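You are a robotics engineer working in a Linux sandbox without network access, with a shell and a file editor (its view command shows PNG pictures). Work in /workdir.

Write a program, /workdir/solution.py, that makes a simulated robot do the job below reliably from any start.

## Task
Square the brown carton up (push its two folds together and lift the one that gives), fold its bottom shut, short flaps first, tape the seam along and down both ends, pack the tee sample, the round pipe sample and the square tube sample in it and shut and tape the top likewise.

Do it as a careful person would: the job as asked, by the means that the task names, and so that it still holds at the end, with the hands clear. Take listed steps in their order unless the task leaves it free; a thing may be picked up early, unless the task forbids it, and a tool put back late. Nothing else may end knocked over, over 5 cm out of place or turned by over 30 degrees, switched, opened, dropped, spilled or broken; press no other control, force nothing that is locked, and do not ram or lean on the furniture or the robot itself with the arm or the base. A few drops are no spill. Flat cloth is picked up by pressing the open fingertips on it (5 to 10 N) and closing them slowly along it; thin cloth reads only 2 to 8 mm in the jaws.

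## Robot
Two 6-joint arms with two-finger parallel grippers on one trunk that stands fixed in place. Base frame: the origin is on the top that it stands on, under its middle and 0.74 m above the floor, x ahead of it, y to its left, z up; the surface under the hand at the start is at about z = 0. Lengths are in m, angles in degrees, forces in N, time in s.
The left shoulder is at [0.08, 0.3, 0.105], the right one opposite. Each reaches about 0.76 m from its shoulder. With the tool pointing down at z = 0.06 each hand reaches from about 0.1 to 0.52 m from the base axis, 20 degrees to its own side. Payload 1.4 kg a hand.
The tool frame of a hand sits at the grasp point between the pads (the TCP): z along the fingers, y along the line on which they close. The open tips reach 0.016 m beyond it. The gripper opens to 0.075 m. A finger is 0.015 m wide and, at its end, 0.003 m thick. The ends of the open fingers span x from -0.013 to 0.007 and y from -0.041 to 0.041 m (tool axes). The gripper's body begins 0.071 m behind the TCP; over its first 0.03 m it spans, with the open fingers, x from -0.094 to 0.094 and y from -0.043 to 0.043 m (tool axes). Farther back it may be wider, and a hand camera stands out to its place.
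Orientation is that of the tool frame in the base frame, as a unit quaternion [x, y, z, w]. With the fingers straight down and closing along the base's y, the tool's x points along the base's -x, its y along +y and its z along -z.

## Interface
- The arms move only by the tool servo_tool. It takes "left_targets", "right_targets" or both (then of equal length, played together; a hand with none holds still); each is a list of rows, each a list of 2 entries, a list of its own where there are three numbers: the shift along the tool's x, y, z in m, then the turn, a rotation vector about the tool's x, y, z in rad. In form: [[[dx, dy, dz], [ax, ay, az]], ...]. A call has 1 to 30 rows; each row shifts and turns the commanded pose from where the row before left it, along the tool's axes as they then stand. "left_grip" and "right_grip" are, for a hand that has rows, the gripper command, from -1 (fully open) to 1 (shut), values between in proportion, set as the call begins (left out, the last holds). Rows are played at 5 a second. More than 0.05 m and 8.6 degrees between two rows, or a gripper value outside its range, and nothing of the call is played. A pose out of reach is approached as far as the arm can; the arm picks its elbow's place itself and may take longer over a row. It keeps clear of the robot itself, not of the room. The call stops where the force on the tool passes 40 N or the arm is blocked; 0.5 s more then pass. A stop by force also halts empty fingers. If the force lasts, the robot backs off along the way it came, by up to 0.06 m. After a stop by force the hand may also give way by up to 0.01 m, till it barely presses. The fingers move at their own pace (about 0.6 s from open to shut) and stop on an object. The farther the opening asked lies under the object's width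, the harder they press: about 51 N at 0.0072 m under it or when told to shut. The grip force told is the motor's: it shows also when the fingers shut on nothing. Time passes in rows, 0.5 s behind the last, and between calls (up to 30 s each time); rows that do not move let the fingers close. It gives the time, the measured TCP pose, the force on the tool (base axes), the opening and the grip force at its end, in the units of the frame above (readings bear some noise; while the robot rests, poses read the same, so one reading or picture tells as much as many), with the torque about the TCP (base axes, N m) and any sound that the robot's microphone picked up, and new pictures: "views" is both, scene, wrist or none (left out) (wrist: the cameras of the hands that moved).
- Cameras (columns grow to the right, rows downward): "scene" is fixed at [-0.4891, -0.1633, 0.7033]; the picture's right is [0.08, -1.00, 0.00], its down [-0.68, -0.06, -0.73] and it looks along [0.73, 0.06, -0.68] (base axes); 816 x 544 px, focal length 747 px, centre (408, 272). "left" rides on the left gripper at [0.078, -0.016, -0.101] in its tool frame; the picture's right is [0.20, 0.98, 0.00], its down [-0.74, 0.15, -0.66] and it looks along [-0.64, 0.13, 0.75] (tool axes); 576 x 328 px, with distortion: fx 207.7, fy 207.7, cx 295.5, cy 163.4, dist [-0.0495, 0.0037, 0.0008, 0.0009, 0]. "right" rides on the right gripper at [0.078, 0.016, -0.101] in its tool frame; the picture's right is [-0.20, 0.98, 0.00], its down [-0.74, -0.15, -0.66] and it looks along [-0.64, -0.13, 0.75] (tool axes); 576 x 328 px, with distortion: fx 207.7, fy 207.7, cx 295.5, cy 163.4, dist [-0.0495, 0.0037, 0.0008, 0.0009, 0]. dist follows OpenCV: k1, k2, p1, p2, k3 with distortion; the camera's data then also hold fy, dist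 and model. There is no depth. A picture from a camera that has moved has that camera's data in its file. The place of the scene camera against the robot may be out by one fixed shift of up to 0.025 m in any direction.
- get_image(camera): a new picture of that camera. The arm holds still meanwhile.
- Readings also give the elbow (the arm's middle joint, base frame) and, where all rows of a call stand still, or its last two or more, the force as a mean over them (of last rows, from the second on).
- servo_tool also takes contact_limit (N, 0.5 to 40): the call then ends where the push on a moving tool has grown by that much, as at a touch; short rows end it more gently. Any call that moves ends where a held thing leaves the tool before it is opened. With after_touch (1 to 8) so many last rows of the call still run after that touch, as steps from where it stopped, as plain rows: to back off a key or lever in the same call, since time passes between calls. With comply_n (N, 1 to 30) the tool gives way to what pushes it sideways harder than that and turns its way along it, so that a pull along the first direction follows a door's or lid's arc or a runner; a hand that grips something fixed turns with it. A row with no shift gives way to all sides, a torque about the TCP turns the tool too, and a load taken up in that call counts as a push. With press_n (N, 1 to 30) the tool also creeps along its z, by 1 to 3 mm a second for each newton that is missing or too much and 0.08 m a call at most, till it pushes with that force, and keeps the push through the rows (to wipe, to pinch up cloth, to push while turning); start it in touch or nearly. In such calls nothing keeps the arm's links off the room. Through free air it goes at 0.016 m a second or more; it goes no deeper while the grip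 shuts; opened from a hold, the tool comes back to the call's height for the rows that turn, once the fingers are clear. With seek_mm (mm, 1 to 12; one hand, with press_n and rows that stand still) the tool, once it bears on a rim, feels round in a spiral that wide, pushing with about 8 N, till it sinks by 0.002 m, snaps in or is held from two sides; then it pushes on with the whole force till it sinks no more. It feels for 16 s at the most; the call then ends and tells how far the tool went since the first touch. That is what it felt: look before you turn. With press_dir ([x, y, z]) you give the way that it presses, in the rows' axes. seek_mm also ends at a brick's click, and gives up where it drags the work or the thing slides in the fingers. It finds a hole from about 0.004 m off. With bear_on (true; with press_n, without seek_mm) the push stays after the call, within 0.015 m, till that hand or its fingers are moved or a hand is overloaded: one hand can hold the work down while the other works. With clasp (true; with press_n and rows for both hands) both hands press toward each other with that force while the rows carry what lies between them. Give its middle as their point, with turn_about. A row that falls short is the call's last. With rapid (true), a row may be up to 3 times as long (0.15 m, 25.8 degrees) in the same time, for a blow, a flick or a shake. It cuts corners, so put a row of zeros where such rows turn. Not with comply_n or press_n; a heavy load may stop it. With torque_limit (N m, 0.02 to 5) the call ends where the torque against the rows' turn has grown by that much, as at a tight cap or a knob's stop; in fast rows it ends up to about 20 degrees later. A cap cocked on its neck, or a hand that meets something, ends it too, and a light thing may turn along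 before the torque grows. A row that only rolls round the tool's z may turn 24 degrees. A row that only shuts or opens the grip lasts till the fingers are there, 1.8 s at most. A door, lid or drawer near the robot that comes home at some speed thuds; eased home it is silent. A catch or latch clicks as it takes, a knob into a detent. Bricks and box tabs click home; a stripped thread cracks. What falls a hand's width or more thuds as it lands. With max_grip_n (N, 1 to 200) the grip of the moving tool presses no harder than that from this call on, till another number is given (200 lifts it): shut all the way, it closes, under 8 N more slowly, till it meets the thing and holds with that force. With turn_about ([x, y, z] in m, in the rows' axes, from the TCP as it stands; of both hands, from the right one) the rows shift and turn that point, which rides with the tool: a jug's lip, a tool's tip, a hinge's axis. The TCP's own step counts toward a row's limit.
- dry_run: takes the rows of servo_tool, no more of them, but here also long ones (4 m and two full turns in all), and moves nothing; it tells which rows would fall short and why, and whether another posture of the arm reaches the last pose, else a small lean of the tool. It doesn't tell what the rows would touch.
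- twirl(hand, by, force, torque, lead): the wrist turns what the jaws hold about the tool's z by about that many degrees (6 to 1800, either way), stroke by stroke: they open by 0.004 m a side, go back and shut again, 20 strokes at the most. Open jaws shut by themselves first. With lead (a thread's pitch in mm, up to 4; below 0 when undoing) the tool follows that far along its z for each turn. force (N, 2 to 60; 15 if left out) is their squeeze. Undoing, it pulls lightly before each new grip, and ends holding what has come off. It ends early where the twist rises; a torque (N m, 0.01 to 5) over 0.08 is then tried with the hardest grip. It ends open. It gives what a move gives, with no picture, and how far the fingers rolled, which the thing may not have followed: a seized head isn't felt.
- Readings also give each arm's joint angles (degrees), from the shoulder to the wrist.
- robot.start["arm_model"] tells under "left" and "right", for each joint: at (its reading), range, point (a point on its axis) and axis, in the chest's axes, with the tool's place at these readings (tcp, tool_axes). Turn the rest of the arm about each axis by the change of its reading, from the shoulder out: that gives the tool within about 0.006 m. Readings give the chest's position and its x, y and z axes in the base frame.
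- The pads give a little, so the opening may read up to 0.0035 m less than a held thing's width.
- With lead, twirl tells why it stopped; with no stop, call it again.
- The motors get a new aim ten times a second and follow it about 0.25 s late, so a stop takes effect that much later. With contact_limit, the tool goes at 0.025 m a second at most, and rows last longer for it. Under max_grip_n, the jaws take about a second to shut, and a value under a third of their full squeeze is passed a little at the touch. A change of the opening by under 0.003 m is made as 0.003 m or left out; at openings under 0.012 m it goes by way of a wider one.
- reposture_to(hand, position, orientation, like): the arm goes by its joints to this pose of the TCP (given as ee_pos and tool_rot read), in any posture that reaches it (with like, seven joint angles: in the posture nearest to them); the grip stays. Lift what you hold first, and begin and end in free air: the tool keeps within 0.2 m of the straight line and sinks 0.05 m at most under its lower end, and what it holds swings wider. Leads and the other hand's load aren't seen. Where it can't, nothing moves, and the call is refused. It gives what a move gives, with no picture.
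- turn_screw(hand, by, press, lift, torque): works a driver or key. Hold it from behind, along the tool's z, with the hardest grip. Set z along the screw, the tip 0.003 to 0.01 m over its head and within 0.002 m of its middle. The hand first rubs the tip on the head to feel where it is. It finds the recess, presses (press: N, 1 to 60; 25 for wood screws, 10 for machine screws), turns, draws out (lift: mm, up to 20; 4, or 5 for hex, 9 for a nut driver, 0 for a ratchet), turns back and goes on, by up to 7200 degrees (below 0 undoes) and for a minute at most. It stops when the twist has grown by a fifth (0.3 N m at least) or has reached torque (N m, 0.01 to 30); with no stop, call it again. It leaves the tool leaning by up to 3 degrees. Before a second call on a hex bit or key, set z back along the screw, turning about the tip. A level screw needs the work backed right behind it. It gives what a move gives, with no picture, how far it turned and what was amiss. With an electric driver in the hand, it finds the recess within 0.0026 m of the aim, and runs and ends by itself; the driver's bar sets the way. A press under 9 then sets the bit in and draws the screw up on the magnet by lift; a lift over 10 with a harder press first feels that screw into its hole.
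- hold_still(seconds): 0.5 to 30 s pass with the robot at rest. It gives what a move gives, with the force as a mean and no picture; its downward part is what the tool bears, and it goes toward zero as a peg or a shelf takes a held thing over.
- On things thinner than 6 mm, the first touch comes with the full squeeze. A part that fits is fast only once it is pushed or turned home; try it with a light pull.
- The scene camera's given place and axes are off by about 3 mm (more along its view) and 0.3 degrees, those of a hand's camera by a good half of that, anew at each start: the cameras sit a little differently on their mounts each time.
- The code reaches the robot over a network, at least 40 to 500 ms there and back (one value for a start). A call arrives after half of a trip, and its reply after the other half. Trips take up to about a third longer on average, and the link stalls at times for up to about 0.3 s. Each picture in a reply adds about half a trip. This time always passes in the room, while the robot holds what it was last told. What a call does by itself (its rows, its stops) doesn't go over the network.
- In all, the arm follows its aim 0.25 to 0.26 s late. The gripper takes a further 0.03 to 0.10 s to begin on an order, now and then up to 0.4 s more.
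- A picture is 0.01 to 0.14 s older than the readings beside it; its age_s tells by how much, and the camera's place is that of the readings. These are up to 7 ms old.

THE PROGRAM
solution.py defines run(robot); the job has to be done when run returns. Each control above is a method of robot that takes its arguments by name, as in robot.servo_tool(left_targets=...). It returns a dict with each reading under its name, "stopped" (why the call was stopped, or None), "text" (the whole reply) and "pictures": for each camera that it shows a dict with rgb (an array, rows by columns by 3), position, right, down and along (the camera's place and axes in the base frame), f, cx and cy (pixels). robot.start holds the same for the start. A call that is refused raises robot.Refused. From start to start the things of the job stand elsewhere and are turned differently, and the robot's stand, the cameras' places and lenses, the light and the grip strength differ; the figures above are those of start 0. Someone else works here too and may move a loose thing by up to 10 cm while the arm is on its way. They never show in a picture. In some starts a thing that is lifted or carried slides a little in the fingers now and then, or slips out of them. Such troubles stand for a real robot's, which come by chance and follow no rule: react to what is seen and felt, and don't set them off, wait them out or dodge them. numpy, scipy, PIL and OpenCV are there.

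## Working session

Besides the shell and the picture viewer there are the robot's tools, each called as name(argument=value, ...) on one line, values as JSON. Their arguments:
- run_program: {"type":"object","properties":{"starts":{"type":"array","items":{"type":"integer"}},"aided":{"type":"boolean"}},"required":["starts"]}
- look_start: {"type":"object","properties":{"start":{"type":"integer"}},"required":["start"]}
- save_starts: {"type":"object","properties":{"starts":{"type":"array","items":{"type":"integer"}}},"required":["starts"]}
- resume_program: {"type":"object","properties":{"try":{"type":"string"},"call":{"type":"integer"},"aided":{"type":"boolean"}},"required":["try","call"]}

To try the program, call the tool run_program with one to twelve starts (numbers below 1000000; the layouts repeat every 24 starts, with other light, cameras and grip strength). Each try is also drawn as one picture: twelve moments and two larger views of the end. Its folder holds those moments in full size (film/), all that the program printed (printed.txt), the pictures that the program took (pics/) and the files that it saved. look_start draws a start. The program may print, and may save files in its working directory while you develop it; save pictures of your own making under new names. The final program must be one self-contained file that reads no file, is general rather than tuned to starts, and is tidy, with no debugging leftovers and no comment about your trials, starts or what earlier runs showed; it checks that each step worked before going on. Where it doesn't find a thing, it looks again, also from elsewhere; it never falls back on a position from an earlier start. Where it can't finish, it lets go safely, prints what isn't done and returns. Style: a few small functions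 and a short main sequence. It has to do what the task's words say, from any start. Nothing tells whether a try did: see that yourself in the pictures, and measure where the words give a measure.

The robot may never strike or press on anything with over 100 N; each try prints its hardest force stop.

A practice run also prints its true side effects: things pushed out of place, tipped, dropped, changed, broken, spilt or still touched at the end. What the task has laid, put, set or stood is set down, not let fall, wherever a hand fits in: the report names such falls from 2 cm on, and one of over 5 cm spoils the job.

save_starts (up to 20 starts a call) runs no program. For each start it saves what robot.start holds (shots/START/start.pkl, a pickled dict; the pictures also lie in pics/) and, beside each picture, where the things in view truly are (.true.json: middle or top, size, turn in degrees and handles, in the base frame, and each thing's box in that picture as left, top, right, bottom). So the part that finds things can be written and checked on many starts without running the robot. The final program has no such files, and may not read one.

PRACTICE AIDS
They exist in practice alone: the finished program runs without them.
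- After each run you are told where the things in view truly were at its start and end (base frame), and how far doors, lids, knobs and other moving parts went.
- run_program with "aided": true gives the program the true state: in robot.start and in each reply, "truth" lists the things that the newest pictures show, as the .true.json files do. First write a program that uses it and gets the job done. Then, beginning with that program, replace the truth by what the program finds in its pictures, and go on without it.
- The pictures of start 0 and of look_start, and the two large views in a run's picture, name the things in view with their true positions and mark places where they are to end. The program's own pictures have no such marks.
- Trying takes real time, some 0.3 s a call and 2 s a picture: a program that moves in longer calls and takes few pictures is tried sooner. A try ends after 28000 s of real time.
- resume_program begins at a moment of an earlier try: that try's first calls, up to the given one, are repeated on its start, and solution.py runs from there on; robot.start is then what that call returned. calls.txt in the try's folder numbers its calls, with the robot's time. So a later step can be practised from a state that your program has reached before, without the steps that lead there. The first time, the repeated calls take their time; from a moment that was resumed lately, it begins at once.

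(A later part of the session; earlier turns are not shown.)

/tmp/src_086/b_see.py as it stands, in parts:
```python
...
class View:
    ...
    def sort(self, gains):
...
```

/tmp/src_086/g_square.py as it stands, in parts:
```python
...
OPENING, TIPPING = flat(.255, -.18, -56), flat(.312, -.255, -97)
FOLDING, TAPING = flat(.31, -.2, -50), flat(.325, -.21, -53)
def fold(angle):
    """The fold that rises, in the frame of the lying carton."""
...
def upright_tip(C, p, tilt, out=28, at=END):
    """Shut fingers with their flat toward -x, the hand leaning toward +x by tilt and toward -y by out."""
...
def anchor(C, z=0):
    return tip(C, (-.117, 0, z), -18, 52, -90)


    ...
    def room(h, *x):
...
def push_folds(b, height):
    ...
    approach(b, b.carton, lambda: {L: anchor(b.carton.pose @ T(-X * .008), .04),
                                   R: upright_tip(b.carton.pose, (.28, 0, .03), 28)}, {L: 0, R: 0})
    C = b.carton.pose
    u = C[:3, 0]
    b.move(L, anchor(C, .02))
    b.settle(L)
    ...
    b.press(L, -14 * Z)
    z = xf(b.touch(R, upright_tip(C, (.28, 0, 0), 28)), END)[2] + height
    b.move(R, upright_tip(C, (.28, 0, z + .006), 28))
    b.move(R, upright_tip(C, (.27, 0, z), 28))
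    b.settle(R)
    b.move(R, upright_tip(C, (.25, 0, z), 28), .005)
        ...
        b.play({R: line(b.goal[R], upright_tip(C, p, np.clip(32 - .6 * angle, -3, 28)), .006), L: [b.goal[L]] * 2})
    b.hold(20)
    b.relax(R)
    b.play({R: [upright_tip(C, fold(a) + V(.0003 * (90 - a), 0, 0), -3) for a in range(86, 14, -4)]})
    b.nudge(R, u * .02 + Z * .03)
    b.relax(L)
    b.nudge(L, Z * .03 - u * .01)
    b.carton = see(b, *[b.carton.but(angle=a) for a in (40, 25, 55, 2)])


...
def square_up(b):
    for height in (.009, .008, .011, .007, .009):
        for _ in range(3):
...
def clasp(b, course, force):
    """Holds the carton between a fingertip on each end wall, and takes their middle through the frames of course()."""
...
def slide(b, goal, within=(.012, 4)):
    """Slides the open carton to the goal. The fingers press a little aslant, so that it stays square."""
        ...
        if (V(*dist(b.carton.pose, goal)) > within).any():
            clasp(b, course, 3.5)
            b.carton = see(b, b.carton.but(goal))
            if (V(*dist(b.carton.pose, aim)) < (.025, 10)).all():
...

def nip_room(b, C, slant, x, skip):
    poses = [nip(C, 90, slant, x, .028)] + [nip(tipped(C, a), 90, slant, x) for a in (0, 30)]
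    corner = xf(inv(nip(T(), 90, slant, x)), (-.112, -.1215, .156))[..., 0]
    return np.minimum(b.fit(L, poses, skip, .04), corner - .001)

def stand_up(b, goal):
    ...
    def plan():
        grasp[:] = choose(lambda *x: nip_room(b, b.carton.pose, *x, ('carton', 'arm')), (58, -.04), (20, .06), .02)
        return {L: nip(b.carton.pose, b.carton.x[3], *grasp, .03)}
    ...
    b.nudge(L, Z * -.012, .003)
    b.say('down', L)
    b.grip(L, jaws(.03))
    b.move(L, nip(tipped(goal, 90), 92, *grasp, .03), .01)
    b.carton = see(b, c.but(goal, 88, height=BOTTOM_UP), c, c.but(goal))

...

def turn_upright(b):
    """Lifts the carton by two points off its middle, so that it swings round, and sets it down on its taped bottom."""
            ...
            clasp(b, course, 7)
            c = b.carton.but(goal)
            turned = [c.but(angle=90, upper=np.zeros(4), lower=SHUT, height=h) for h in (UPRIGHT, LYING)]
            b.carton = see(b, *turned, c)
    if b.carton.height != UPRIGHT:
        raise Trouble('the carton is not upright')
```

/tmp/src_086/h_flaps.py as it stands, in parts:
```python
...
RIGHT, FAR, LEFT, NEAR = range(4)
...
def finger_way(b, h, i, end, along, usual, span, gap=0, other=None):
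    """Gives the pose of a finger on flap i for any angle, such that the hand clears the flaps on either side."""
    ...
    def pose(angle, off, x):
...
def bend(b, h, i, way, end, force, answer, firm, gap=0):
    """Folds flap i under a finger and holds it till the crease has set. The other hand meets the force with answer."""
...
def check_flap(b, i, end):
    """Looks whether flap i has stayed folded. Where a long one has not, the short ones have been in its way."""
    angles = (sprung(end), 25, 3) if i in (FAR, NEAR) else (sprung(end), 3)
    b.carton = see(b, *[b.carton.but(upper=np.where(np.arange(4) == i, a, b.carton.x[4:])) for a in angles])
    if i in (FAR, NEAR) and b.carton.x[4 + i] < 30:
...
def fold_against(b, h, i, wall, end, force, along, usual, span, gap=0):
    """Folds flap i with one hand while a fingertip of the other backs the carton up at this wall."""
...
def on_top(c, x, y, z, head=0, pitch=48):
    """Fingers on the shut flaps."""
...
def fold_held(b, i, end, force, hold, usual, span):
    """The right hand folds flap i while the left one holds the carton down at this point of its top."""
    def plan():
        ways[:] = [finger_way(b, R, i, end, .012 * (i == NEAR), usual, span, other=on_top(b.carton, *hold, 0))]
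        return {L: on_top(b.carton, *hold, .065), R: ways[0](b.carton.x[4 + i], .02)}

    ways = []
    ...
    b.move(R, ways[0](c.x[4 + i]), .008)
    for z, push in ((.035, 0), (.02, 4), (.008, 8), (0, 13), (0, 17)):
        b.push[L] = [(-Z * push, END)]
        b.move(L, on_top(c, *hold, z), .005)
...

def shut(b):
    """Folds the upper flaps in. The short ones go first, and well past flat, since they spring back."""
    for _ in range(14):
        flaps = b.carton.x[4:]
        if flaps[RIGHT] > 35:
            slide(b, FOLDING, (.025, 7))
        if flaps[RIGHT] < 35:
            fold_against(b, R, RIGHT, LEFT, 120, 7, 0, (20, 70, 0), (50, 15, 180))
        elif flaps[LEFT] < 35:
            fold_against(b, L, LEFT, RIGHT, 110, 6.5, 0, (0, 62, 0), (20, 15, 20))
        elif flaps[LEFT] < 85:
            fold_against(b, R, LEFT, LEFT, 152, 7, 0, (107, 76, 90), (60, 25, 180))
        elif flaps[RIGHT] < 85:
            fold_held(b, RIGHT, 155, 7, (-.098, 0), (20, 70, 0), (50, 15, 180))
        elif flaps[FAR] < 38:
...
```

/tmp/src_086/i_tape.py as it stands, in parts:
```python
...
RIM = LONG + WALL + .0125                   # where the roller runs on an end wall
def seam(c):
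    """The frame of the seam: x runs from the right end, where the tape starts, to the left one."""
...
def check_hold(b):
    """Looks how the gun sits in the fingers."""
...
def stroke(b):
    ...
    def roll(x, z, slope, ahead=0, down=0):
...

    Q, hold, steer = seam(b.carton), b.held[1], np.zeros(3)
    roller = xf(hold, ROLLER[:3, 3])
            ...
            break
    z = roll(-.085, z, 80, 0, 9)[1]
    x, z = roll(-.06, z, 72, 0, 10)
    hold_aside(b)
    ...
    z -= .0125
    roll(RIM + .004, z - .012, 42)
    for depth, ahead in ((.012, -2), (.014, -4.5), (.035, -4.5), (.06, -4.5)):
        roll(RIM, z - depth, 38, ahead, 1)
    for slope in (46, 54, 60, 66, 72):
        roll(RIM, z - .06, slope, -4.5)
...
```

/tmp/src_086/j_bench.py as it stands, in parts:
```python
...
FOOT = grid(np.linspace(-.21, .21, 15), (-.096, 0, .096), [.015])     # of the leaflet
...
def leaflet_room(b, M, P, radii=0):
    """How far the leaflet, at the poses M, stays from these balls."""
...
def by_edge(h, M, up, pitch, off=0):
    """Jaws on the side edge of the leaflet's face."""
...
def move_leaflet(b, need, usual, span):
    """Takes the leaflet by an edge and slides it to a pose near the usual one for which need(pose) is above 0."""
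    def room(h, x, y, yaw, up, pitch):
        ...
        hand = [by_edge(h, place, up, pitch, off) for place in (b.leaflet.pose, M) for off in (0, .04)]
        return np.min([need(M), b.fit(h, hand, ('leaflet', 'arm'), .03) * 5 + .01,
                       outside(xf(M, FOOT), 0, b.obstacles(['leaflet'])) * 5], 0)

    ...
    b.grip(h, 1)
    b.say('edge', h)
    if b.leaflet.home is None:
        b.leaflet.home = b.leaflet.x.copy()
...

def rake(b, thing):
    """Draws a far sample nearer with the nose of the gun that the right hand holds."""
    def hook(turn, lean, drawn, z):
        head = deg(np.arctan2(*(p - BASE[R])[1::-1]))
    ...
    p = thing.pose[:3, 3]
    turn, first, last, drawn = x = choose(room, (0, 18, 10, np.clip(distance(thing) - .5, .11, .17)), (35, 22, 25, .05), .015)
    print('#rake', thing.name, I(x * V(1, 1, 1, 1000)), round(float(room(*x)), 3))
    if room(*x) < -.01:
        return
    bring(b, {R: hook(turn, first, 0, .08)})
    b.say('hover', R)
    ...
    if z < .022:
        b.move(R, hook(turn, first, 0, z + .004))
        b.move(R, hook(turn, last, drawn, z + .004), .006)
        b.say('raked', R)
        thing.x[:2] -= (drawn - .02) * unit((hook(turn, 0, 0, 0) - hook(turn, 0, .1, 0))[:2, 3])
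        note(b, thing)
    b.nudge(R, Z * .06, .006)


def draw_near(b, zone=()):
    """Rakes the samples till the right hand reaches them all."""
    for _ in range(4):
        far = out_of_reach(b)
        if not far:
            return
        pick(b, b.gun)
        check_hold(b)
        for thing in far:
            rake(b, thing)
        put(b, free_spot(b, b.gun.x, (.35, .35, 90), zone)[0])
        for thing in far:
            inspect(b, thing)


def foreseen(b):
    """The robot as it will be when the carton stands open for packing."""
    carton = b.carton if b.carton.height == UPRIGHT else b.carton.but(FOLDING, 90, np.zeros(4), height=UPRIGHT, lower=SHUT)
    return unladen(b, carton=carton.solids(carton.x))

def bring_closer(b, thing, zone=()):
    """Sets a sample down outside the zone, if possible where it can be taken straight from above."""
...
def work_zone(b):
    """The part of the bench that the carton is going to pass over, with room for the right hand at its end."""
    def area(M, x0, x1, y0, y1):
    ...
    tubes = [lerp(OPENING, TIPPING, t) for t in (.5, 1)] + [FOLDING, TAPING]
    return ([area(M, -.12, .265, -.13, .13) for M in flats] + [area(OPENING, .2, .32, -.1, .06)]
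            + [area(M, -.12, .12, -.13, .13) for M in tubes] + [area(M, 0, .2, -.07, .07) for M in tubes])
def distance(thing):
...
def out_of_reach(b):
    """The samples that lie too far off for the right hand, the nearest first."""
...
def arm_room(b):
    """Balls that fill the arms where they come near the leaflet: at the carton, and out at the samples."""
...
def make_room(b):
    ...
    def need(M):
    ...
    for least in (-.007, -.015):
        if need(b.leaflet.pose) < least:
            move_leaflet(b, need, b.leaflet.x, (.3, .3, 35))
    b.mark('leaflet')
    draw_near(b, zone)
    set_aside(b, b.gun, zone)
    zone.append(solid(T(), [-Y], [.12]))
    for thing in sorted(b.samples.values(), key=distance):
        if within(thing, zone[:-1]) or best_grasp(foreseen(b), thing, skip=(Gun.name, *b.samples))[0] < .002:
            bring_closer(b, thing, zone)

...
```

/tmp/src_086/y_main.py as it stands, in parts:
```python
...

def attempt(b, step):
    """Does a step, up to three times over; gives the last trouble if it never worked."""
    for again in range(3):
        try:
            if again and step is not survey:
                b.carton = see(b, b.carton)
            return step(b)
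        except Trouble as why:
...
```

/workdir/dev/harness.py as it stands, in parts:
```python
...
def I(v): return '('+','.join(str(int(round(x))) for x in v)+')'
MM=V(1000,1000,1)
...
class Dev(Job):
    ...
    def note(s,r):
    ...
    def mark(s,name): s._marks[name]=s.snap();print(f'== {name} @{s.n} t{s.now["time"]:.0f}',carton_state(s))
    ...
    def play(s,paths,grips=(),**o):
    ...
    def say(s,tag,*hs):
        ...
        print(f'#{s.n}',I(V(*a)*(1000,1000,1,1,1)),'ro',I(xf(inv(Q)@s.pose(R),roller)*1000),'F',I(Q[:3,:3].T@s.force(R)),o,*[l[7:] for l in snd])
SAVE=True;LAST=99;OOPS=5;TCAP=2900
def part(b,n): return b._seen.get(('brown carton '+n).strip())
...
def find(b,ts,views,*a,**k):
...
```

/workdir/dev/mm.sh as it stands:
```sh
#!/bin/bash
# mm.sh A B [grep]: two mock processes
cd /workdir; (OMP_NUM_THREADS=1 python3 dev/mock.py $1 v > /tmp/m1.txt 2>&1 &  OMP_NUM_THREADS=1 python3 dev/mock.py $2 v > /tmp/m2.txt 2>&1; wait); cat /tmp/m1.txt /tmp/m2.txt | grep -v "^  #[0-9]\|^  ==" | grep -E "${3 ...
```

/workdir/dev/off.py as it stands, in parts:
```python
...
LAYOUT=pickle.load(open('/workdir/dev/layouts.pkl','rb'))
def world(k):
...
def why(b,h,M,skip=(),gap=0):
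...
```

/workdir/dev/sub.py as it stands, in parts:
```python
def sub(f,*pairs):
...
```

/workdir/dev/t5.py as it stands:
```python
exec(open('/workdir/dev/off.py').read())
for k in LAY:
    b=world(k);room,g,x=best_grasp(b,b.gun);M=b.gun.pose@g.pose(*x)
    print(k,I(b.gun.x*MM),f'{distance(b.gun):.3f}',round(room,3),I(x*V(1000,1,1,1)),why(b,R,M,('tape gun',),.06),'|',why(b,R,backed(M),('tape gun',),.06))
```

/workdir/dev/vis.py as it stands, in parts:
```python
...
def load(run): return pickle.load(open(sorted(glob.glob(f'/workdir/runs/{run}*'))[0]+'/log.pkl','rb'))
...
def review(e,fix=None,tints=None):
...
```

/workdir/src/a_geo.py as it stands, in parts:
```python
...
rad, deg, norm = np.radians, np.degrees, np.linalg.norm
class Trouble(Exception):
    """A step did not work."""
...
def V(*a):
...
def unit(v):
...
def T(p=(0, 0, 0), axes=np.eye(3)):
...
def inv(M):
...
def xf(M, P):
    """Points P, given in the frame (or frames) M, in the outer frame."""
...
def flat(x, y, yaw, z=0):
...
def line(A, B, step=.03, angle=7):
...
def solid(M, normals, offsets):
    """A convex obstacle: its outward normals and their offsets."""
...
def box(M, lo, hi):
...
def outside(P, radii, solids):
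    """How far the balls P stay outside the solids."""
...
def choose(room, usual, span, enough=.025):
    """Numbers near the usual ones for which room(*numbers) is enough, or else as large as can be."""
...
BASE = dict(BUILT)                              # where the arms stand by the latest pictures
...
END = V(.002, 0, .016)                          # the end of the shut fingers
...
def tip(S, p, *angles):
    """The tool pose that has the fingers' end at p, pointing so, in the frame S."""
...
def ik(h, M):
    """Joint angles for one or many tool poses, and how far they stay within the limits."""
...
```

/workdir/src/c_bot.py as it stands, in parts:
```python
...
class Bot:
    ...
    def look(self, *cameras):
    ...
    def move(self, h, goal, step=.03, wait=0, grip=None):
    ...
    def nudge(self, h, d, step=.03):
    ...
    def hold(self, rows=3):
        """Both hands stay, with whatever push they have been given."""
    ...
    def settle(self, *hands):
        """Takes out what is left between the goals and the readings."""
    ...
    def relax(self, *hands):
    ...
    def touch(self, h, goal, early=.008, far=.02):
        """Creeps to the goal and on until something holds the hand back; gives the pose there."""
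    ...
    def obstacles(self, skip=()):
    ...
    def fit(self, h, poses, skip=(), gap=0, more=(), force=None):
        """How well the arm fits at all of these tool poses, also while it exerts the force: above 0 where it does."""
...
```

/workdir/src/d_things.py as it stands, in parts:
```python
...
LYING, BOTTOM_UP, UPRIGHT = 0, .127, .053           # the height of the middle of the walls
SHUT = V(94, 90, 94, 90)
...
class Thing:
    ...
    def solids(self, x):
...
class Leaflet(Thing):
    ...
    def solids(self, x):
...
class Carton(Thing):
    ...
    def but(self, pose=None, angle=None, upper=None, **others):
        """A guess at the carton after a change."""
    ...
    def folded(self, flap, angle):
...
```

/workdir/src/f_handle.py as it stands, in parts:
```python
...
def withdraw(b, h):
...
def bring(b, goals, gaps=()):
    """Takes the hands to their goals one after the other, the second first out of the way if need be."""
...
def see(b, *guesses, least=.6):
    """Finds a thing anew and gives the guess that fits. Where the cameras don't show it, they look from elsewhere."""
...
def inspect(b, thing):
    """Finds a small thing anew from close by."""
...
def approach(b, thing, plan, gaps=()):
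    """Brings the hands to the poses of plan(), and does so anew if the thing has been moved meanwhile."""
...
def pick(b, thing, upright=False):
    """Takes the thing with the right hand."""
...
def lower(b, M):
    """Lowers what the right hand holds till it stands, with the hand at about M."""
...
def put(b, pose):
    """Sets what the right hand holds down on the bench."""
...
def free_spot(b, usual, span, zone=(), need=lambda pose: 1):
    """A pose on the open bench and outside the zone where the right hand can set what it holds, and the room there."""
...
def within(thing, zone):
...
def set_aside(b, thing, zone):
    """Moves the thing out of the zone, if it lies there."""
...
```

```bash
cd /workdir && cat dev/mock_more.py; cat > /tmp/p2.py <<'P'
exec(open('dev/sub.py').read())
sub('src/g_square.py',"tip(C, (-.117, 0, z), -18, 52, -90)","tip(C, (-.117, 0, z), -26, 52, -90)",
"R: upright_tip(b.carton.pose, (.28, 0, .03), 28)}","R: upright_tip(b.carton.pose, (.293, 0, .03), 28)}",
'''    z = xf(b.touch(R, upright_tip(C, (.28, 0, 0), 28)), END)[2] + height
    b.move(R, upright_tip(C, (.28, 0, z + .006), 28))
    b.move(R, upright_tip(C, (.27, 0, z), 28))
''','''    z = xf(b.touch(R, upright_tip(C, (.293, 0, 0), 28)), END)[2] + height
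    b.move(R, upright_tip(C, (.293, 0, z + .006), 28))
    b.move(R, upright_tip(C, (.28, 0, z), 28))
''',
'''    b.hold(20)
    b.relax(R)
    b.play({R: [upright_tip(C, fold(a) + V(.0003 * (90 - a), 0, 0), -3) for a in range(86, 14, -4)]})
    b.nudge(R, u * .02 + Z * .03)
    b.relax(L)
    b.nudge(L, Z * .03 - u * .01)
    b.carton = see(b, *[b.carton.but(angle=a) for a in (40, 25, 55, 2)])
''','''        if angle == 2 and xf(inv(C) @ b.pose(R), END)[0] < .238:       # it has passed over the fold
            break
    b.hold(20 if angle > 2 else 1)
    b.relax(R)
    if angle > 2:
        b.play({R: [upright_tip(C, fold(a) + V(.0003 * (90 - a), 0, 0), -3) for a in range(86, 14, -4)]})
    b.nudge(R, u * .02 + Z * .03)
    b.relax(L)
    b.nudge(L, Z * .03 - u * .01)
    b.carton = see(b, *[b.carton.but(angle=a) for a in (40, 25, 55, 2)])
''',
"for height in (.009, .008, .011, .007, .009):","for height in (.0065, .004, .008, .005, .009):",
'''            clasp(b, course, 3.5)
''','''            clasp(b, course, 3.5 if b.samples else 8)
''',
"def nip_room(b, C, slant, x, skip):","def nip_room(b, C, slant, x):",
"b.fit(L, poses, skip, .04), corner","b.fit(L, poses, ['carton'], .04), corner",
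"nip_room(b, b.carton.pose, *x, ('carton', 'arm'))","nip_room(b, b.carton.pose, *x)",
'''            c = b.carton.but(goal)
            turned = [c.but(angle=90, upper=np.zeros(4), lower=SHUT, height=h) for h in (UPRIGHT, LYING)]
            b.carton = see(b, *turned, c)
    if b.carton.height != UPRIGHT:
        raise Trouble('the carton is not upright')
''','''            b.carton = see(b, *turned(b.carton.but(goal)))
    if b.carton.height != UPRIGHT:
        raise Trouble('the carton is not upright')
    slide(b, TAPING)
''',
'''def turn_upright(b):''','''def turned(c):
    """What may become of the carton that is turned off its open top."""
    return [c.but(angle=90, upper=np.zeros(4), lower=SHUT, height=h) for h in (UPRIGHT, LYING)] + [c]


def turn_upright(b):''')
sub('src/h_flaps.py',
"b.carton = see(b, *[b.carton.but(upper=np.where(np.arange(4) == i, a, b.carton.x[4:])) for a in angles])",
"b.carton = see(b, *[b.carton.folded(i, a) for a in angles])",
'''    """The right hand folds flap i while the left one holds the carton down at this point of its top."""
    def plan():
        ways[:] = [finger_way(b, R, i, end, .012 * (i == NEAR), usual, span, other=on_top(b.carton, *hold, 0))]
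        return {L: on_top(b.carton, *hold, .065), R: ways[0](b.carton.x[4 + i], .02)}
''','''    """The right hand folds flap i while the left one holds the carton down at this point of its top."""
    def plan():
        ways[:] = [finger_way(b, R, i, end, .012 * (i == NEAR), usual, span, other=on_top(b.carton, *hold, 0))]
        return {L: on_top(b.carton, *hold, .065), R: ways[0](b.carton.x[4 + i], .02)}
''',
'''    for z, push in ((.035, 0), (.02, 4), (.008, 8), (0, 13), (0, 17)):
''','''    for z, push in ((0, 0), (0, 6), (0, 12), (0, 17)) if i == RIGHT else ((.035, 0), (.02, 4), (.008, 8), (0, 13), (0, 17)):
''',
'''    b.say('down', L)
    bend(''','''    b.say('down', L)
    if (b.goal[L] - b.pose(L))[2, 3] > .025:
        raise Trouble('the left hand has slipped off the carton')
    bend(''',
'''def shut(b):''','''def fold_free(b, i, end, force, usual, span):
    """The right hand folds flap i of a carton that its load holds in place."""
    def plan():
        ways[:] = [finger_way(b, R, i, end, 0, usual, span)]
        return {R: ways[0](b.carton.x[4 + i], .02)}

    ways = []
    withdraw(b, L)
    approach(b, b.carton, plan, {R: 0})
    bring(b, plan())
    b.settle(R)
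    bend(b, R, i, ways[0], end, force, lambda F: 0 * F, False)
    b.relax(L)
    check_flap(b, i, end)


def shut(b):''',
'''        flaps = b.carton.x[4:]
        if flaps[RIGHT] > 35:
            slide(b, FOLDING, (.025, 7))
''','''        flaps, loaded = b.carton.x[4:], b.carton.height == UPRIGHT
        if flaps[RIGHT] > 35:
            slide(b, TAPING if loaded else FOLDING, (.025, 7))
''',
"fold_against(b, L, LEFT, RIGHT, 110, 6.5,","fold_against(b, L, LEFT, RIGHT, 98, 6.5,",
'''        elif flaps[LEFT] < 85:
''','''        elif flaps[LEFT] < 85 and loaded:
            fold_free(b, LEFT, 152, 7, (107, 76, 90), (60, 25, 180))
        elif flaps[LEFT] < 85:
''',
'''        elif flaps[RIGHT] < 85:
            fold_held(b, RIGHT, 155, 7, (-.098, 0),''','''        elif flaps[RIGHT] < 85 and loaded:
            fold_free(b, RIGHT, 155, 7, (20, 70, 0), (50, 15, 180))
        elif flaps[RIGHT] < 85:
            fold_held(b, RIGHT, 155, 7, (-.094, 0),''')
sub('src/i_tape.py',"Q, hold, steer = seam(b.carton), b.held[1], np.zeros(3)",
"Q, hold, steer = seam(b.carton) @ T(Y * -.004 * (b.carton.height == BOTTOM_UP)), b.held[1], np.zeros(3)",
'''    z = roll(-.085, z, 80, 0, 9)[1]
''','''    z = roll(max(x + .004, -.105), z, 86, 2, 5)[1]
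    z = roll(-.085, z, 80, 0, 9)[1]
''',
'''    roll(RIM + .004, z - .012, 42)
    for depth, ahead in ((.012, -2), (.014, -4.5), (.035, -4.5), (.06, -4.5)):
        roll(RIM, z - depth, 38, ahead, 1)
''','''    roll(RIM + .002, z, 44)
    for first in np.arange(.002, .03, .004):
        if roll(RIM, z - first, 38, -2)[1] < z - .005:
            break
    for depth in (first, max(first, .03), .06):
        roll(RIM, z - depth, 38, -4.5, depth > first)
''')
sub('src/j_bench.py',
'''        return np.min([need(M), b.fit(h, hand, ('leaflet', 'arm'), .03) * 5 + .01,
''','''        folded = ik(h, np.stack(np.broadcast_arrays(*hand)))[0][..., 2].max(0)
        return np.min([need(M), b.fit(h, hand, ('leaflet', 'arm'), .03) * 5 + .01, (170 - folded) / 300,
''',
'''    b.say('edge', h)
''','''    b.say('edge', h)
''',
'''def rake(b, thing):
    """Draws a far sample nearer with the nose of the gun that the right hand holds."""
''','''def rake(b, thing):
    """Draws a far sample nearer with the nose of the gun that the right hand holds; tells whether there was room."""
''',
'''    turn, first, last, drawn = x = choose(room, (0, 18, 10, np.clip(distance(thing) - .5, .11, .17)), (35, 22, 25, .05), .015)
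''','''    usual = 0, 18, 10, np.clip(distance(thing) - .5, .11, .16)
    turn, first, last, drawn = x = choose(room, usual, (35, 22, 25, .04), .015)
''',
'''    if room(*x) < -.01:
        return
''','''    if room(*x) < -.01:
        return False
''',
'''        b.move(R, hook(turn, first, 0, z + .004))
        b.move(R, hook(turn, last, drawn, z + .004), .006)
        b.say('raked', R)
        thing.x[:2] -= (drawn - .02) * unit((hook(turn, 0, 0, 0) - hook(turn, 0, .1, 0))[:2, 3])
        note(b, thing)
    b.nudge(R, Z * .06, .006)
''','''        b.play({R: line(hook(turn, first, .003, z + .002), hook(turn, last, drawn, z + .004), .006)})
        b.say('raked', R)
        step = (drawn - .02) * unit((hook(turn, 0, .1, 0) - hook(turn, 0, 0, 0))[:2, 3])
        b.solids[thing.name] = [part for t in (0, .33, .67, 1) for part in thing.solids(thing.x + V(*step * t, 0))]
        thing.x[:2] += step * .6
    b.nudge(R, Z * .07, .015)
    return True


def lane(thing):
    """The strip of the bench along which a far sample is drawn."""
    return box(flat(*thing.x[:2], deg(np.arctan2(*(thing.x[:2] - BASE[R][:2])[::-1]))), (-.2, -.07, -1), (0, .07, 1))
''',
'''    """Rakes the samples till the right hand reaches them all."""
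    for _ in range(4):
        far = out_of_reach(b)
        if not far:
            return
        pick(b, b.gun)
        check_hold(b)
        for thing in far:
            rake(b, thing)
        put(b, free_spot(b, b.gun.x, (.35, .35, 90), zone)[0])
        for thing in far:
            inspect(b, thing)
''','''    """Rakes the samples one by one, each over a clear bench, till the right hand reaches them all."""
    for _ in range(7):
        far = out_of_reach(b)
        if not far:
            return
        lanes = [lane(thing) for thing in far]
        for thing in sorted(b.samples.values(), key=distance):
            if thing not in far and within(thing, lanes):
                with suppress(Blocked):
                    bring_closer(b, thing, [*zone, *lanes])
        pick(b, b.gun)
        check_hold(b)
        raked = next((thing for thing in far if rake(b, thing)), far[0])
        put(b, free_spot(b, b.gun.x, (.35, .35, 90), [*zone, *lanes])[0])
        for thing in far:
            if norm(thing.x[:2] - raked.x[:2]) < .2:
                inspect(b, thing)
''',
'''    carton = b.carton if b.carton.height == UPRIGHT else b.carton.but(FOLDING, 90, np.zeros(4), height=UPRIGHT, lower=SHUT)
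''','''    carton = b.carton if b.carton.height == UPRIGHT else turned(b.carton.but(TAPING))[0]
''',
"area(OPENING, .2, .32, -.1, .06)","area(OPENING, .2, .335, -.1, .06)",
'''        if need(b.leaflet.pose) < least:
            move_leaflet(b, need, b.leaflet.x, (.3, .3, 35))
    b.mark('leaflet')
    draw_near(b, zone)
    set_aside(b, b.gun, zone)
    zone.append(solid(T(), [-Y], [.12]))
    for thing in sorted(b.samples.values(), key=distance):
        if within(thing, zone[:-1]) or''','''        if need(b.leaflet.pose) < least:
            with suppress(Blocked):
                move_leaflet(b, need, b.leaflet.x, (.3, .3, 35))
    b.mark('leaflet')
    zone.append(solid(T(), [-Y], [.12]))
    draw_near(b, zone)
    set_aside(b, b.gun, zone[:-1])
    for thing in sorted(b.samples.values(), key=distance):
        if within(thing, zone[:-1]) or''')
sub('src/y_main.py','''def attempt(b, step):
    """Does a step, up to three times over; gives the last trouble if it never worked."""
    for again in range(3):
        try:
            if again and step is not survey:
                b.carton = see(b, b.carton)
''','''def review(b):
    """Finds the carton anew after a trouble, whatever has become of it."""
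    c, guesses = b.carton, []
    if c.height == LYING and not c.lower.any():
        guesses = [c.but(angle=a) for a in (2, 30, 55, 90)] + [c.but(FOLDING, 88, height=BOTTOM_UP)]
    elif c.height == LYING or (c.height == BOTTOM_UP and c.x[4:].min() > 80):
        guesses = turned(c.but(FOLDING))
    b.carton, views = see(b, c, *guesses), b.look()
    for i in range(4) if b.carton.height else ():
        guesses = [b.carton.folded(i, a) for a in (3, 30, 55, 92) if abs(a - b.carton.x[4 + i]) > 15]
        b.carton = find(b, [b.carton] + guesses, views, (.01, .01, 3)) or b.carton


def attempt(b, step):
    """Does a step, up to four times over; gives the last trouble if it never worked."""
    for again in range(4):
        try:
            if again and step is not survey:
                review(b)
''')
P
python3 /tmp/p2.py && sed -i 's/TCAP=2900/TCAP=3500/' dev/harness.py && sed -i 's/why(b,R,backed(M)/why(b,R,eased(backed(M))/' dev/t5.py && ./mk.sh dev/j0.py && python3 dev/t5.py
```

```text
def chart(b,views):
    ly=LAYOUT[K%24];g=ly['tape gun'];sq=abs(g[2]-5)<1;n=V(1,0,0) if sq else V(.707,.707,0);u=V(n[1],-n[0],0);v0=.68 if sq else n[:2]@g[:2]+.535;u0=u[:2]@g[:2]
    P,r,_,_=b.balls(L,b.first);b.solids['wall']=[solid(T(),[-n],[-max(v0-.025,(P@n+r).max()+.002)])];b.bench=solid(T(),[n,-n,u],[v0,.75-v0,u0+.42]);b.bare=(CELLS@n<v0)&(CELLS@n>v0-.75)&(CELLS@u<u0+.42)
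    for k,v in ly.items():
        if 'sample' in k or 'insul' in k: b.bare&=norm(CELLS[...,:2]-v[:2],axis=-1)>.045
    b.bare&=outside(CELLS[...,None,:]+Z*.001,.005,b.obstacles(['clutter']))>0
def find_samples(b,views):
    chart(b,views)
    for k in(Tee,Pipe,Tube): t=k(*LAYOUT[K%24][k.name]);t.share=1;b.samples[t.name]=t;b.solids[t.name]=t.solids(t.x)
G.update(chart=chart,find_samples=find_samples)
_grip=Bot.grip
def grip(s,h,v,**k):
    _grip(s,h,v,**k)
    if v==1 and h==R:
        import inspect;f=inspect.stack()[1].frame.f_locals
        if 'thing' in f: s.now['right_finger_gap']=f['grasp'].width
Bot.grip=grip
G['check_hold']=lambda b:None
_n=[0]
def bare(b,views):
    _n[0]+=1;return np.zeros(25)*(1 if _n[0]%5 in(3,4,0) else np.nan)
G['bare']=bare
0 (401,-410,50) 0.358 0.012 (0,0,80,0) (-30,22,101,60,10,105) m13 table 46 | (-30,19,90,73,10,106) m12 carton 101
1 (471,-551,50) 0.482 0.008 (0,0,80,0) (-41,57,41,82,10,95) m6 table 46 | (-40,41,59,69,10,95) m19 carton 94
2 (436,-445,50) 0.403 0.012 (0,0,80,0) (-32,32,86,65,10,103) m15 table 46 | (-32,30,74,78,10,104) m10 carton 100
3 (401,-410,50) 0.358 0.012 (0,0,80,0) (-30,22,101,60,10,105) m13 table 46 | (-30,19,90,73,10,106) m12 carton 101
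4 (401,-410,50) 0.358 0.012 (0,0,80,0) (-30,22,101,60,10,105) m13 table 46 | (-30,19,90,73,10,106) m12 carton 101
5 (401,-410,50) 0.358 0.012 (0,0,80,0) (-30,22,101,60,10,105) m13 table 46 | (-30,19,90,73,10,106) m12 carton 101
6 (401,-410,50) 0.358 0.012 (0,0,80,0) (-30,22,101,60,10,105) m13 table 46 | (-30,19,90,73,10,106) m12 carton 86
7 (401,-410,50) 0.358 0.012 (0,0,80,0) (-30,22,101,60,10,105) m13 table 46 | (-30,19,90,73,10,106) m12 carton 101
8 (401,-410,50) 0.358 0.012 (0,0,80,0) (-30,22,101,60,10,105) m13 table 46 | (-30,19,90,73,10,106) m12 carton 101
9 (401,-480,50) 0.386 0.012 (0,0,80,0) (-39,30,89,62,10,96) m22 table 46 | (-39,28,78,75,10,97) m13 carton 100
10 (144,-523,5) 0.238 0.012 (0,0,80,0) (-88,-1,128,53,10,92) m26 table 46 | (-87,-5,118,68,10,93) m20 table 106
11 (144,-523,5) 0.238 0.012 (0,0,80,0) (-88,-1,128,53,10,92) m26 table 46 | (-87,-5,118,68,10,93) m20 table 106
12 (471,-480,50) 0.449 0.012 (0,0,80,0) (-34,44,67,72,10,102) m16 table 46 | (-33,38,63,77,10,102) m11 carton 94
13 (401,-480,50) 0.386 0.012 (0,0,80,0) (-39,30,89,62,10,96) m22 table 46 | (-39,28,78,75,10,97) m13 carton 91
14 (471,-480,50) 0.449 0.012 (0,0,80,0) (-34,44,67,72,10,102) m16 table 46 | (-33,38,63,77,10,102) m11 carton 96
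15 (471,-480,50) 0.449 0.012 (0,0,80,0) (-34,44,67,72,10,102) m16 table 46 | (-33,38,63,77,10,102) m11 round pipe sample 95
16 (471,-551,50) 0.482 0.008 (0,0,80,0) (-41,57,41,82,10,95) m6 table 46 | (-40,41,59,69,10,95) m19 carton 94
17 (471,-480,50) 0.449 0.012 (0,0,80,0) (-34,44,67,72,10,102) m16 table 46 | (-33,38,63,77,10,102) m11 carton 96
18 (401,-410,50) 0.358 0.012 (0,0,80,0) (-30,22,101,60,10,105) m13 table 46 | (-30,19,90,73,10,106) m12 carton 101
19 (401,-480,50) 0.386 0.012 (0,0,80,0) (-39,30,89,62,10,96) m22 table 46 | (-39,28,78,75,10,97) m13 carton 101
20 (401,-410,50) 0.358 0.012 (0,0,80,0) (-30,22,101,60,10,105) m13 table 46 | (-30,19,90,73,10,106) m12 carton 99
22 (144,-523,5) 0.238 0.012 (0,0,80,0) (-88,-1,128,53,10,92) m26 table 46 | (-87,-5,118,68,10,93) m20 table 106
23 (401,-480,50) 0.386 0.012 (0,0,80,0) (-39,30,89,62,10,96) m22 table 46 | (-39,28,78,75,10,97) m13 carton 93
```

```bash
cd /workdir && grep -h -A1 " edge " runs/08[4-6]*/printed.txt | grep -v "^--" | cut -c1-110 | head -30; python3 - <<'P'
import pickle,glob
for d in sorted(glob.glob('/workdir/runs/086*')):
    t=open(d+'/printed.txt').read().split('\n');lg=pickle.load(open(d+'/log.pkl','rb'))['log']
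    for l in t:
        if ' edge ' in l:
            n=int(l.split()[0][1:]);h='left' if '|l' in l else 'right'
            print(d[-8:],n,[round(e['r'][h+'_finger_gap']*1000,2) for e in lg if n-1<=e['n']<=n+2])
P
```

```text
#62 edge |l p(440,-40,105) e(-1,1,1) a(0,1,0) F(1,0,3) g3 W2.0 C(183,-81,6)(-107,0,0)
#63 slid |l p(331,214,104) e(-1,-3,0) a(-2,3,0) F(-2,-6,-2) g3 W2.0 C(172,-78,6)(-98,0,0)
#44 edge |l p(292,126,123) e(-3,-3,2) a(-1,2,0) F(5,-1,2) g3 W2.0 C(211,-212,6)(-72,0,0)
#45 slid |l p(293,245,121) e(-1,0,0) a(-1,2,1) F(-1,-6,-2) g3 W2.0 C(211,-212,6)(-72,0,0)
#45 edge |l p(457,-44,104) e(-3,2,6) a(0,1,0) F(1,-1,-3) g3 W2.0 C(130,-93,6)(-120,0,0)
#50 slid |l p(317,202,96) e(-6,-2,-1) a(-1,2,0) F(-1,-2,-1) g3 W2.0 C(129,-92,6)(-120,0,0)
#48 edge |l p(154,102,69) e(-1,-7,3) a(-1,0,-1) F(-2,1,-1) g3 W2.0 C(176,-219,6)(-49,0,0)
! room #48 left -0.07
#150 edge |l p(223,119,118) e(-2,-2,-1) a(-1,1,0) F(-2,-1,3) g3 W2.0 C(176,-219,6)(-49,0,0)
! room #150 left -0.054
#52 edge |l p(204,169,173) e(-9,-2,-5) a(-1,4,-1) F(1,-2,4) g3 W2.0 C(190,-255,6)(-52,0,0)
! room #52 left -0.04
#49 edge |l p(265,185,200) e(-1,0,1) a(0,0,0) F(0,0,-3) g0 W2.0 C(156,-197,6)(-45,0,0)
#50 slid |l p(316,234,198) e(-1,1,-1) a(0,0,0) F(-1,-6,-4) g0 W90.0 C(93,-131,69)(-62,-25,-3)
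#72 edge |l p(272,155,172) e(-1,0,-2) a(0,0,0) F(0,-3,3) g2 W2.0 C(156,-198,6)(-45,0,0)
#73 slid |l p(299,233,171) e(-1,1,-3) a(0,2,1) F(0,-6,-3) g2 W2.0 C(156,-197,8)(-45,-1,0)
#49 edge |l p(249,173,171) e(-2,-2,5) a(-1,1,0) F(0,0,-1) g3 W2.0 C(156,-198,6)(-45,0,0)
#51 slid |l p(269,219,168) e(-1,0,2) a(-2,2,1) F(0,-6,0) g3 W2.0 C(156,-198,6)(-45,0,0)
#50 edge |l p(227,106,95) e(-2,0,-2) a(-1,1,0) F(0,-3,3) g3 W2.0 C(163,-227,6)(-67,0,0)
#52 slid |l p(159,104,95) e(-3,-2,-2) a(0,2,0) F(6,1,-7) g3 W2.0 C(163,-227,6)(-67,0,0)
_start11 45 [30.1, 2.7, 2.7, 2.7]
6_start2 48 [30.0, 2.8, 2.8, 29.6]
6_start2 150 [30.0, 2.8, 2.8, 2.8]
_start23 52 [30.0, 2.7, 2.7, 2.7]
6_start3 49 [30.0, 0.0, 0.0, 30.0]
6_start3 72 [30.0, 2.3, 2.3, 30.4]
6_start4 49 [30.0, 2.7, 2.7, 2.7]
6_start9 50 [30.0, 2.8, 2.8, 2.8]
```

```bash
cd /workdir && timeout 570 dev/mm.sh 0,10 1,22 "START|TROUBLE|ENOUGH|Not done|Error|error|File|packed|^  ! |#leaflet|#rake|#spot"
```

```text
START 0 143s: #rake tube (0,18,10,160) 0.036; #spot gun (472,-527,45) 0.014; ! guard #39 left -0.031; ! guard #204 right -0.016; ! guard #218 right -0.014; ! guard #220 left -0.016; ! guard #325 right -0.028; ! guard #327 right -0.044; ! guard #329 right -0.044; ! guard #331 right -0.04; ! guard #333 right -0.033; ! guard #335 right -0.028; ! guard #337 right -0.022; ! guard #339 right -0.016; ! guard #341 right -0.013; ! guard #373 right -0.022; ! guard #375 right -0.03; ! guard #377 right -0.036; ! guard #379 right -0.039; ! guard #381 right -0.035; ! guard #383 right -0.021; #spot gun (472,-527,45) 0.021; #spot tee (397,-388,-126) 0.012; #spot pipe (362,-390,-79) 0.013; #spot gun (452,-559,38) 0.013; #spot tube (499,-334,23) 0.015; ! guard #706 right -0.026; ! guard #708 right -0.041; ! guard #710 right -0.042; ! guard #712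 right -0.038; ! guard #714 right -0.032; ! guard #716 right -0.027; ! guard #718 right -0.021; ! guard #720 right -0.015; ! guard #722 right -0.012; ! guard #754 right -0.018; ! guard #756 right -0.026; ! guard #758 right -0.035; ! guard #760 right -0.04; ! guard #762 right -0.034; ! guard #764 right -0.019; #spot gun (404,-415,49) 0.012; The carton is packed and taped.;
START 10 133s: #leaflet left (479,63,-67,101,14) 0.018; #spot pipe (500,-371,2) 0.013; ! guard #43 left -0.046; ! guard #208 right -0.016; ! guard #222 right -0.014; ! guard #224 left -0.016; ! guard #330 right -0.028; ! guard #332 right -0.044; ! guard #334 right -0.044; ! guard #336 right -0.04; ! guard #338 right -0.033; ! guard #340 right -0.028; ! guard #342 right -0.022; ! guard #344 right -0.016; ! guard #346 right -0.013; ! guard #378 right -0.022; ! guard #380 right -0.03; ! guard #382 right -0.036; ! guard #384 right -0.039; ! guard #386 right -0.035; ! guard #388 right -0.021; #spot gun (144,-523,5) 0.028; ! guard #657 right -0.021; ! guard #659 right -0.037; ! guard #661 right -0.038; ! guard #663 right -0.035; ! guard #665 right -0.029; ! guard #667 right -0.024; ! guard #669 right -0.019; ! guard #671 right -0.013; ! guard #705 right -0.016; ! guard #707 right -0.024; ! guard #709 right -0.033; ! guard #711 right -0.037; ! guard #713 right -0.033; ! guard #715 right -0.018; #spot gun (144,-523,5) 0.043; #leaflet left (493,-245,-98,115,15) 0.017; ! room #750 left -0.074; The carton is packed and taped.;
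START 1 142s: #rake tube (0,18,10,160) 0.037; #spot gun (446,-581,45) 0.012; #spot tee (296,-522,103) 0.013; #rake tube (0,18,10,139) 0.018; #spot gun (443,-584,43) 0.013; #spot pipe (504,-365,161) 0.012; ! guard #88 left -0.015; ! guard #253 right -0.016; ! guard #267 right -0.014; ! guard #269 left -0.016; ! guard #374 right -0.028; ! guard #376 right -0.044; ! guard #378 right -0.044; ! guard #380 right -0.04; ! guard #382 right -0.033; ! guard #384 right -0.028; ! guard #386 right -0.022; ! guard #388 right -0.016; ! guard #390 right -0.013; ! guard #422 right -0.022; ! guard #424 right -0.03; ! guard #426 right -0.036; ! guard #428 right -0.039; ! guard #430 right -0.035; ! guard #432 right -0.021; #spot gun (443,-584,43) 0.013; #spot tube (404,-441,-108) 0.012; ! guard #715 right -0.021; ! guard #717 right -0.037; ! guard #719 right -0.038; ! guard #721 right -0.035; ! guard #723 right -0.029; ! guard #725 right -0.024; ! guard #727 right -0.019; ! guard #729 right -0.013; ! guard #763 right -0.016; ! guard #765 right -0.024; ! guard #767 right -0.033; ! guard #769 right -0.037; ! guard #771 right -0.033; ! guard #773 right -0.018; #spot gun (468,-549,49) 0.012; The carton is packed and taped.;
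START 22 142s: #leaflet right (440,84,-119,61,28) -0.077; #leaflet right (440,84,-119,61,28) -0.077; #spot pipe (498,-457,18) 0.013; ! guard #38 left -0.05; ! guard #205 right -0.016; ! guard #219 right -0.014; ! guard #221 left -0.016; ! guard #327 right -0.028; ! guard #329 right -0.044; ! guard #331 right -0.044; ! guard #333 right -0.04; ! guard #335 right -0.033; ! guard #337 right -0.028; ! guard #339 right -0.022; ! guard #341 right -0.016; ! guard #343 right -0.013; ! guard #375 right -0.022; ! guard #377 right -0.03; ! guard #379 right -0.036; ! guard #381 right -0.039; ! guard #383 right -0.035; ! guard #385 right -0.021; #spot gun (144,-523,5) 0.043; ! room #441 right -0.016; ! room #442 right -0.027; ! room #443 right -0.033; ! room #444 right -0.036; ! room #445 right -0.037; ! room #446 right -0.037; ! room #447 right -0.031; ! room #448 right -0.008; ! room #465 right -0.008; ! room #466 right -0.008; ! room #467 right -0.008; #spot tube (474,-482,61) 0.013; ! room #496 right -0.007; ! room #497 right -0.019; ! room #498 right -0.024; ! room #499 right -0.028; ! room #500 right -0.028; ! room #501 right -0.028; ! room #502 right -0.023; ! guard #672 right -0.021; ! guard #674 right -0.037; ! guard #676 right -0.038; ! guard #678 right -0.035; ! guard #680 right -0.029; ! guard #682 right -0.024; ! guard #684 right -0.019; ! guard #686 right -0.013; ! guard #720 right -0.016; ! guard #722 right -0.024; ! guard #724 right -0.033; ! guard #726 right -0.037; ! guard #728 right -0.033; ! guard #730 right -0.018; #spot gun (144,-523,5) 0.043; The carton is packed and taped.;
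```

```bash
cd /workdir && cat > /tmp/t.py <<'P'
exec(open('/workdir/dev/off.py').read())
for k in (10,11,22):
    print(k,{n:I(v*MM) for n,v in LAYOUT[k].items()})
b=world(22)
arms,zone=arm_room(b),work_zone(b)
M=b.leaflet.pose
print(leaflet_room(b,M,*arms),outside(xf(M,FOOT),0,zone))
for h in BASE:
    best=[]
    for up in np.arange(.03,.28,.02):
        for pitch in range(-10,70,5):
            hand=[by_edge(h,M,up,pitch,off) for off in (0,.04)]
            best.append((float(b.fit(h,hand,('leaflet','arm'),.03)),up,pitch))
    best.sort(reverse=True)
    for r,up,p in best[:3]: print(h,round(r,3),round(up,2),p,why(b,h,by_edge(h,M,up,p),('leaflet',),.03),'|',why(b,h,by_edge(h,M,up,p,.04),('leaflet',),.03))
P
python3 /tmp/t.py; grep -n "" /tmp/m2.txt | awk '/START 22/{f=1} f' | grep -B3 -A3 "room #441\|room #465\|room #496" | cut -c1-150
```

```text
10 {'tee sample': '(463,-565,131)', 'round pipe sample': '(307,-202,-15)', 'square tube sample': '(308,-670,-78)', 'tape gun': '(144,-523,5)', 'insulating tape': '(305,-780,-96)', 'leaflet': '(473,-237,-94)', 'carton': '(205,-9,-107)'}
11 {'tee sample': '(324,-660,19)', 'round pipe sample': '(287,-393,117)', 'square tube sample': '(521,-652,120)', 'tape gun': '(144,-523,5)', 'insulating tape': '(305,-780,-96)', 'leaflet': '(479,-259,-97)', 'carton': '(167,-27,-120)'}
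22 {'tee sample': '(478,-554,84)', 'round pipe sample': '(296,-379,-35)', 'square tube sample': '(408,-726,46)', 'leaflet': '(480,-94,-106)', 'tape gun': '(144,-523,5)', 'carton': '(169,-23,-86)'}
0.053819447818845664 -0.11795290006152453
left -0.095 0.03 45 (-13,77,14,118,44,93) m-30 table 34 | (-10,75,14,123,42,97) m-35 wall 48
left -0.098 0.03 40 (-12,78,14,119,48,96) m-31 table 25 | (-8,76,14,124,46,100) m-36 table 42
left -0.099 0.03 50 (-15,76,14,118,39,91) m-30 table 34 | (-12,74,14,122,38,95) m-36 wall 53
right 0.005 0.03 55 (-7,26,101,73,-39,-79) m15 round pipe sample 11 | (-11,27,93,83,-37,-84) m5 tape gun 21
right 0.003 0.03 60 (-5,27,100,74,-35,-78) m14 round pipe sample 21 | (-8,28,91,84,-33,-82) m4 tape gun 32
right 0.001 0.03 50 (-9,26,103,72,-43,-82) m16 round pipe sample 1 | (-14,27,95,83,-41,-87) m5 tape gun 9
471:  #439 in |r p(329,-207,240) e(0,0,0) a(0,0,0) F(-1,0,0) g5 
472:  #440 in |r p(329,-207,170) e(0,0,0) a(0,0,0) F(-1,0,0) g5 
473:  #441 in |r p(325,-210,125) e(0,0,0) a(0,0,0) F(-1,0,0) g5 
474:  ! room #441 right -0.016
475:  #442 in |r p(358,-185,84) e(0,0,0) a(0,0,0) F(-1,0,0) g5 
476:  ! room #442 right -0.027
477:  ! room #443 right -0.033
--
488:  #461 in |r p(329,-207,170) e(0,0,0) a(0,0,0) F(-1,0,0) g6 
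489:  #462 in |r p(325,-210,125) e(0,0,0) a(0,0,0) F(-1,0,0) g6 
490:  #463 in |r p(305,-225,88) e(0,0,0) a(0,0,0) F(-1,0,0) g6 
491:  ! room #465 right -0.008
492:  ! room #466 right -0.008
493:  #467 set |r p(305,-225,42) e(0,0,0) a(0,0,0) F(-1,0,0) g6 
494:  ! room #467 right -0.008
--
502:  #494 in |r p(329,-207,240) e(0,0,0) a(0,0,0) F(-1,0,0) g30 
503:  #495 in |r p(329,-207,170) e(0,0,0) a(0,0,0) F(-1,0,0) g30 
504:  #496 in |r p(325,-210,125) e(0,0,0) a(0,0,0) F(-1,0,0) g30 
505:  ! room #496 right -0.007
506:  #497 in |r p(329,-207,79) e(0,0,0) a(0,0,0) F(-1,0,0) g30 
507:  ! room #497 right -0.019
508:  ! room #498 right -0.024
```

View /workdir/shots/22/pics/000_scene.png

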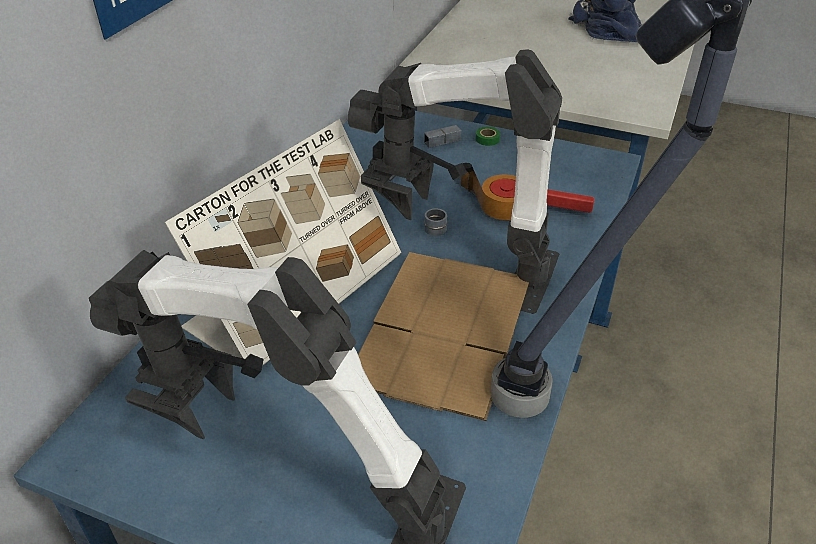

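```bash
cd /workdir && cat > /tmp/t.py <<'P'
exec(open('/workdir/dev/off.py').read())
b=world(22)
arms,zone=arm_room(b),work_zone(b)
for M in (flat(.555,.06,-90),flat(.55,.08,-90),flat(.53,.1,-95),flat(.5,.13,-100)):
  print('need',leaflet_room(b,M,*arms),outside(xf(M,FOOT),0,zone),outside(xf(M,FOOT),0,b.obstacles(['leaflet'])))
  for h in (R,):
    best=[]
    for up in np.arange(.03,.28,.02):
        for pitch in range(-10,90,5):
            hand=[by_edge(h,P,up,pitch,off) for off in (0,.04) for P in (M,b.leaflet.pose)]
            best.append((float(b.fit(h,hand,('leaflet','arm'),.03)),up,pitch))
    best.sort(reverse=True)
    for r,up,p in best[:2]: print(h,round(r,3),round(up,2),p,why(b,h,by_edge(h,M,up,p),('leaflet',),.03),'|',why(b,h,by_edge(h,M,up,p,.04),('leaflet',),.03))
P
python3 /tmp/t.py
```

```text
need 0.13303491841771287 0.0031080032337338914 0.009000000000000008
right -0.036 0.03 20 (2,56,63,81,-71,-84) m7 table -16 | (-2,62,51,99,-69,-96) m-11 table -3
right -0.037 0.03 25 (3,57,59,84,-66,-82) m4 table -5 | (-1,62,47,100,-65,-92) m-12 table 10
need 0.12856991841771287 0.02116918264826473 0.014000000000000012
right -0.024 0.03 20 (5,53,69,72,-72,-76) m16 table -16 | (0,58,58,91,-70,-90) m-3 table -3
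right -0.026 0.03 15 (4,52,73,67,-76,-75) m12 table -26 | (-1,58,61,91,-75,-93) m-3 table -16
need 0.09241911955789864 0.008423606155639973 0.01606260300618423
right 0.001 0.03 50 (17,47,67,73,-46,-62) m15 table 37 | (13,49,58,84,-46,-67) m4 table 65
right -0.005 0.05 45 (15,46,66,73,-51,-62) m15 table 54 | (11,48,56,85,-50,-68) m3 table 79
need 0.042202754071282156 -0.004677797776052983 0.028992338400772755
right 0.005 0.03 55 (25,37,83,58,-43,-46) m30 carton 37 | (21,37,77,68,-43,-51) m20 carton 65
right 0.003 0.03 60 (26,40,77,65,-39,-47) m23 table 39 | (23,40,70,74,-39,-52) m14 table 70
```

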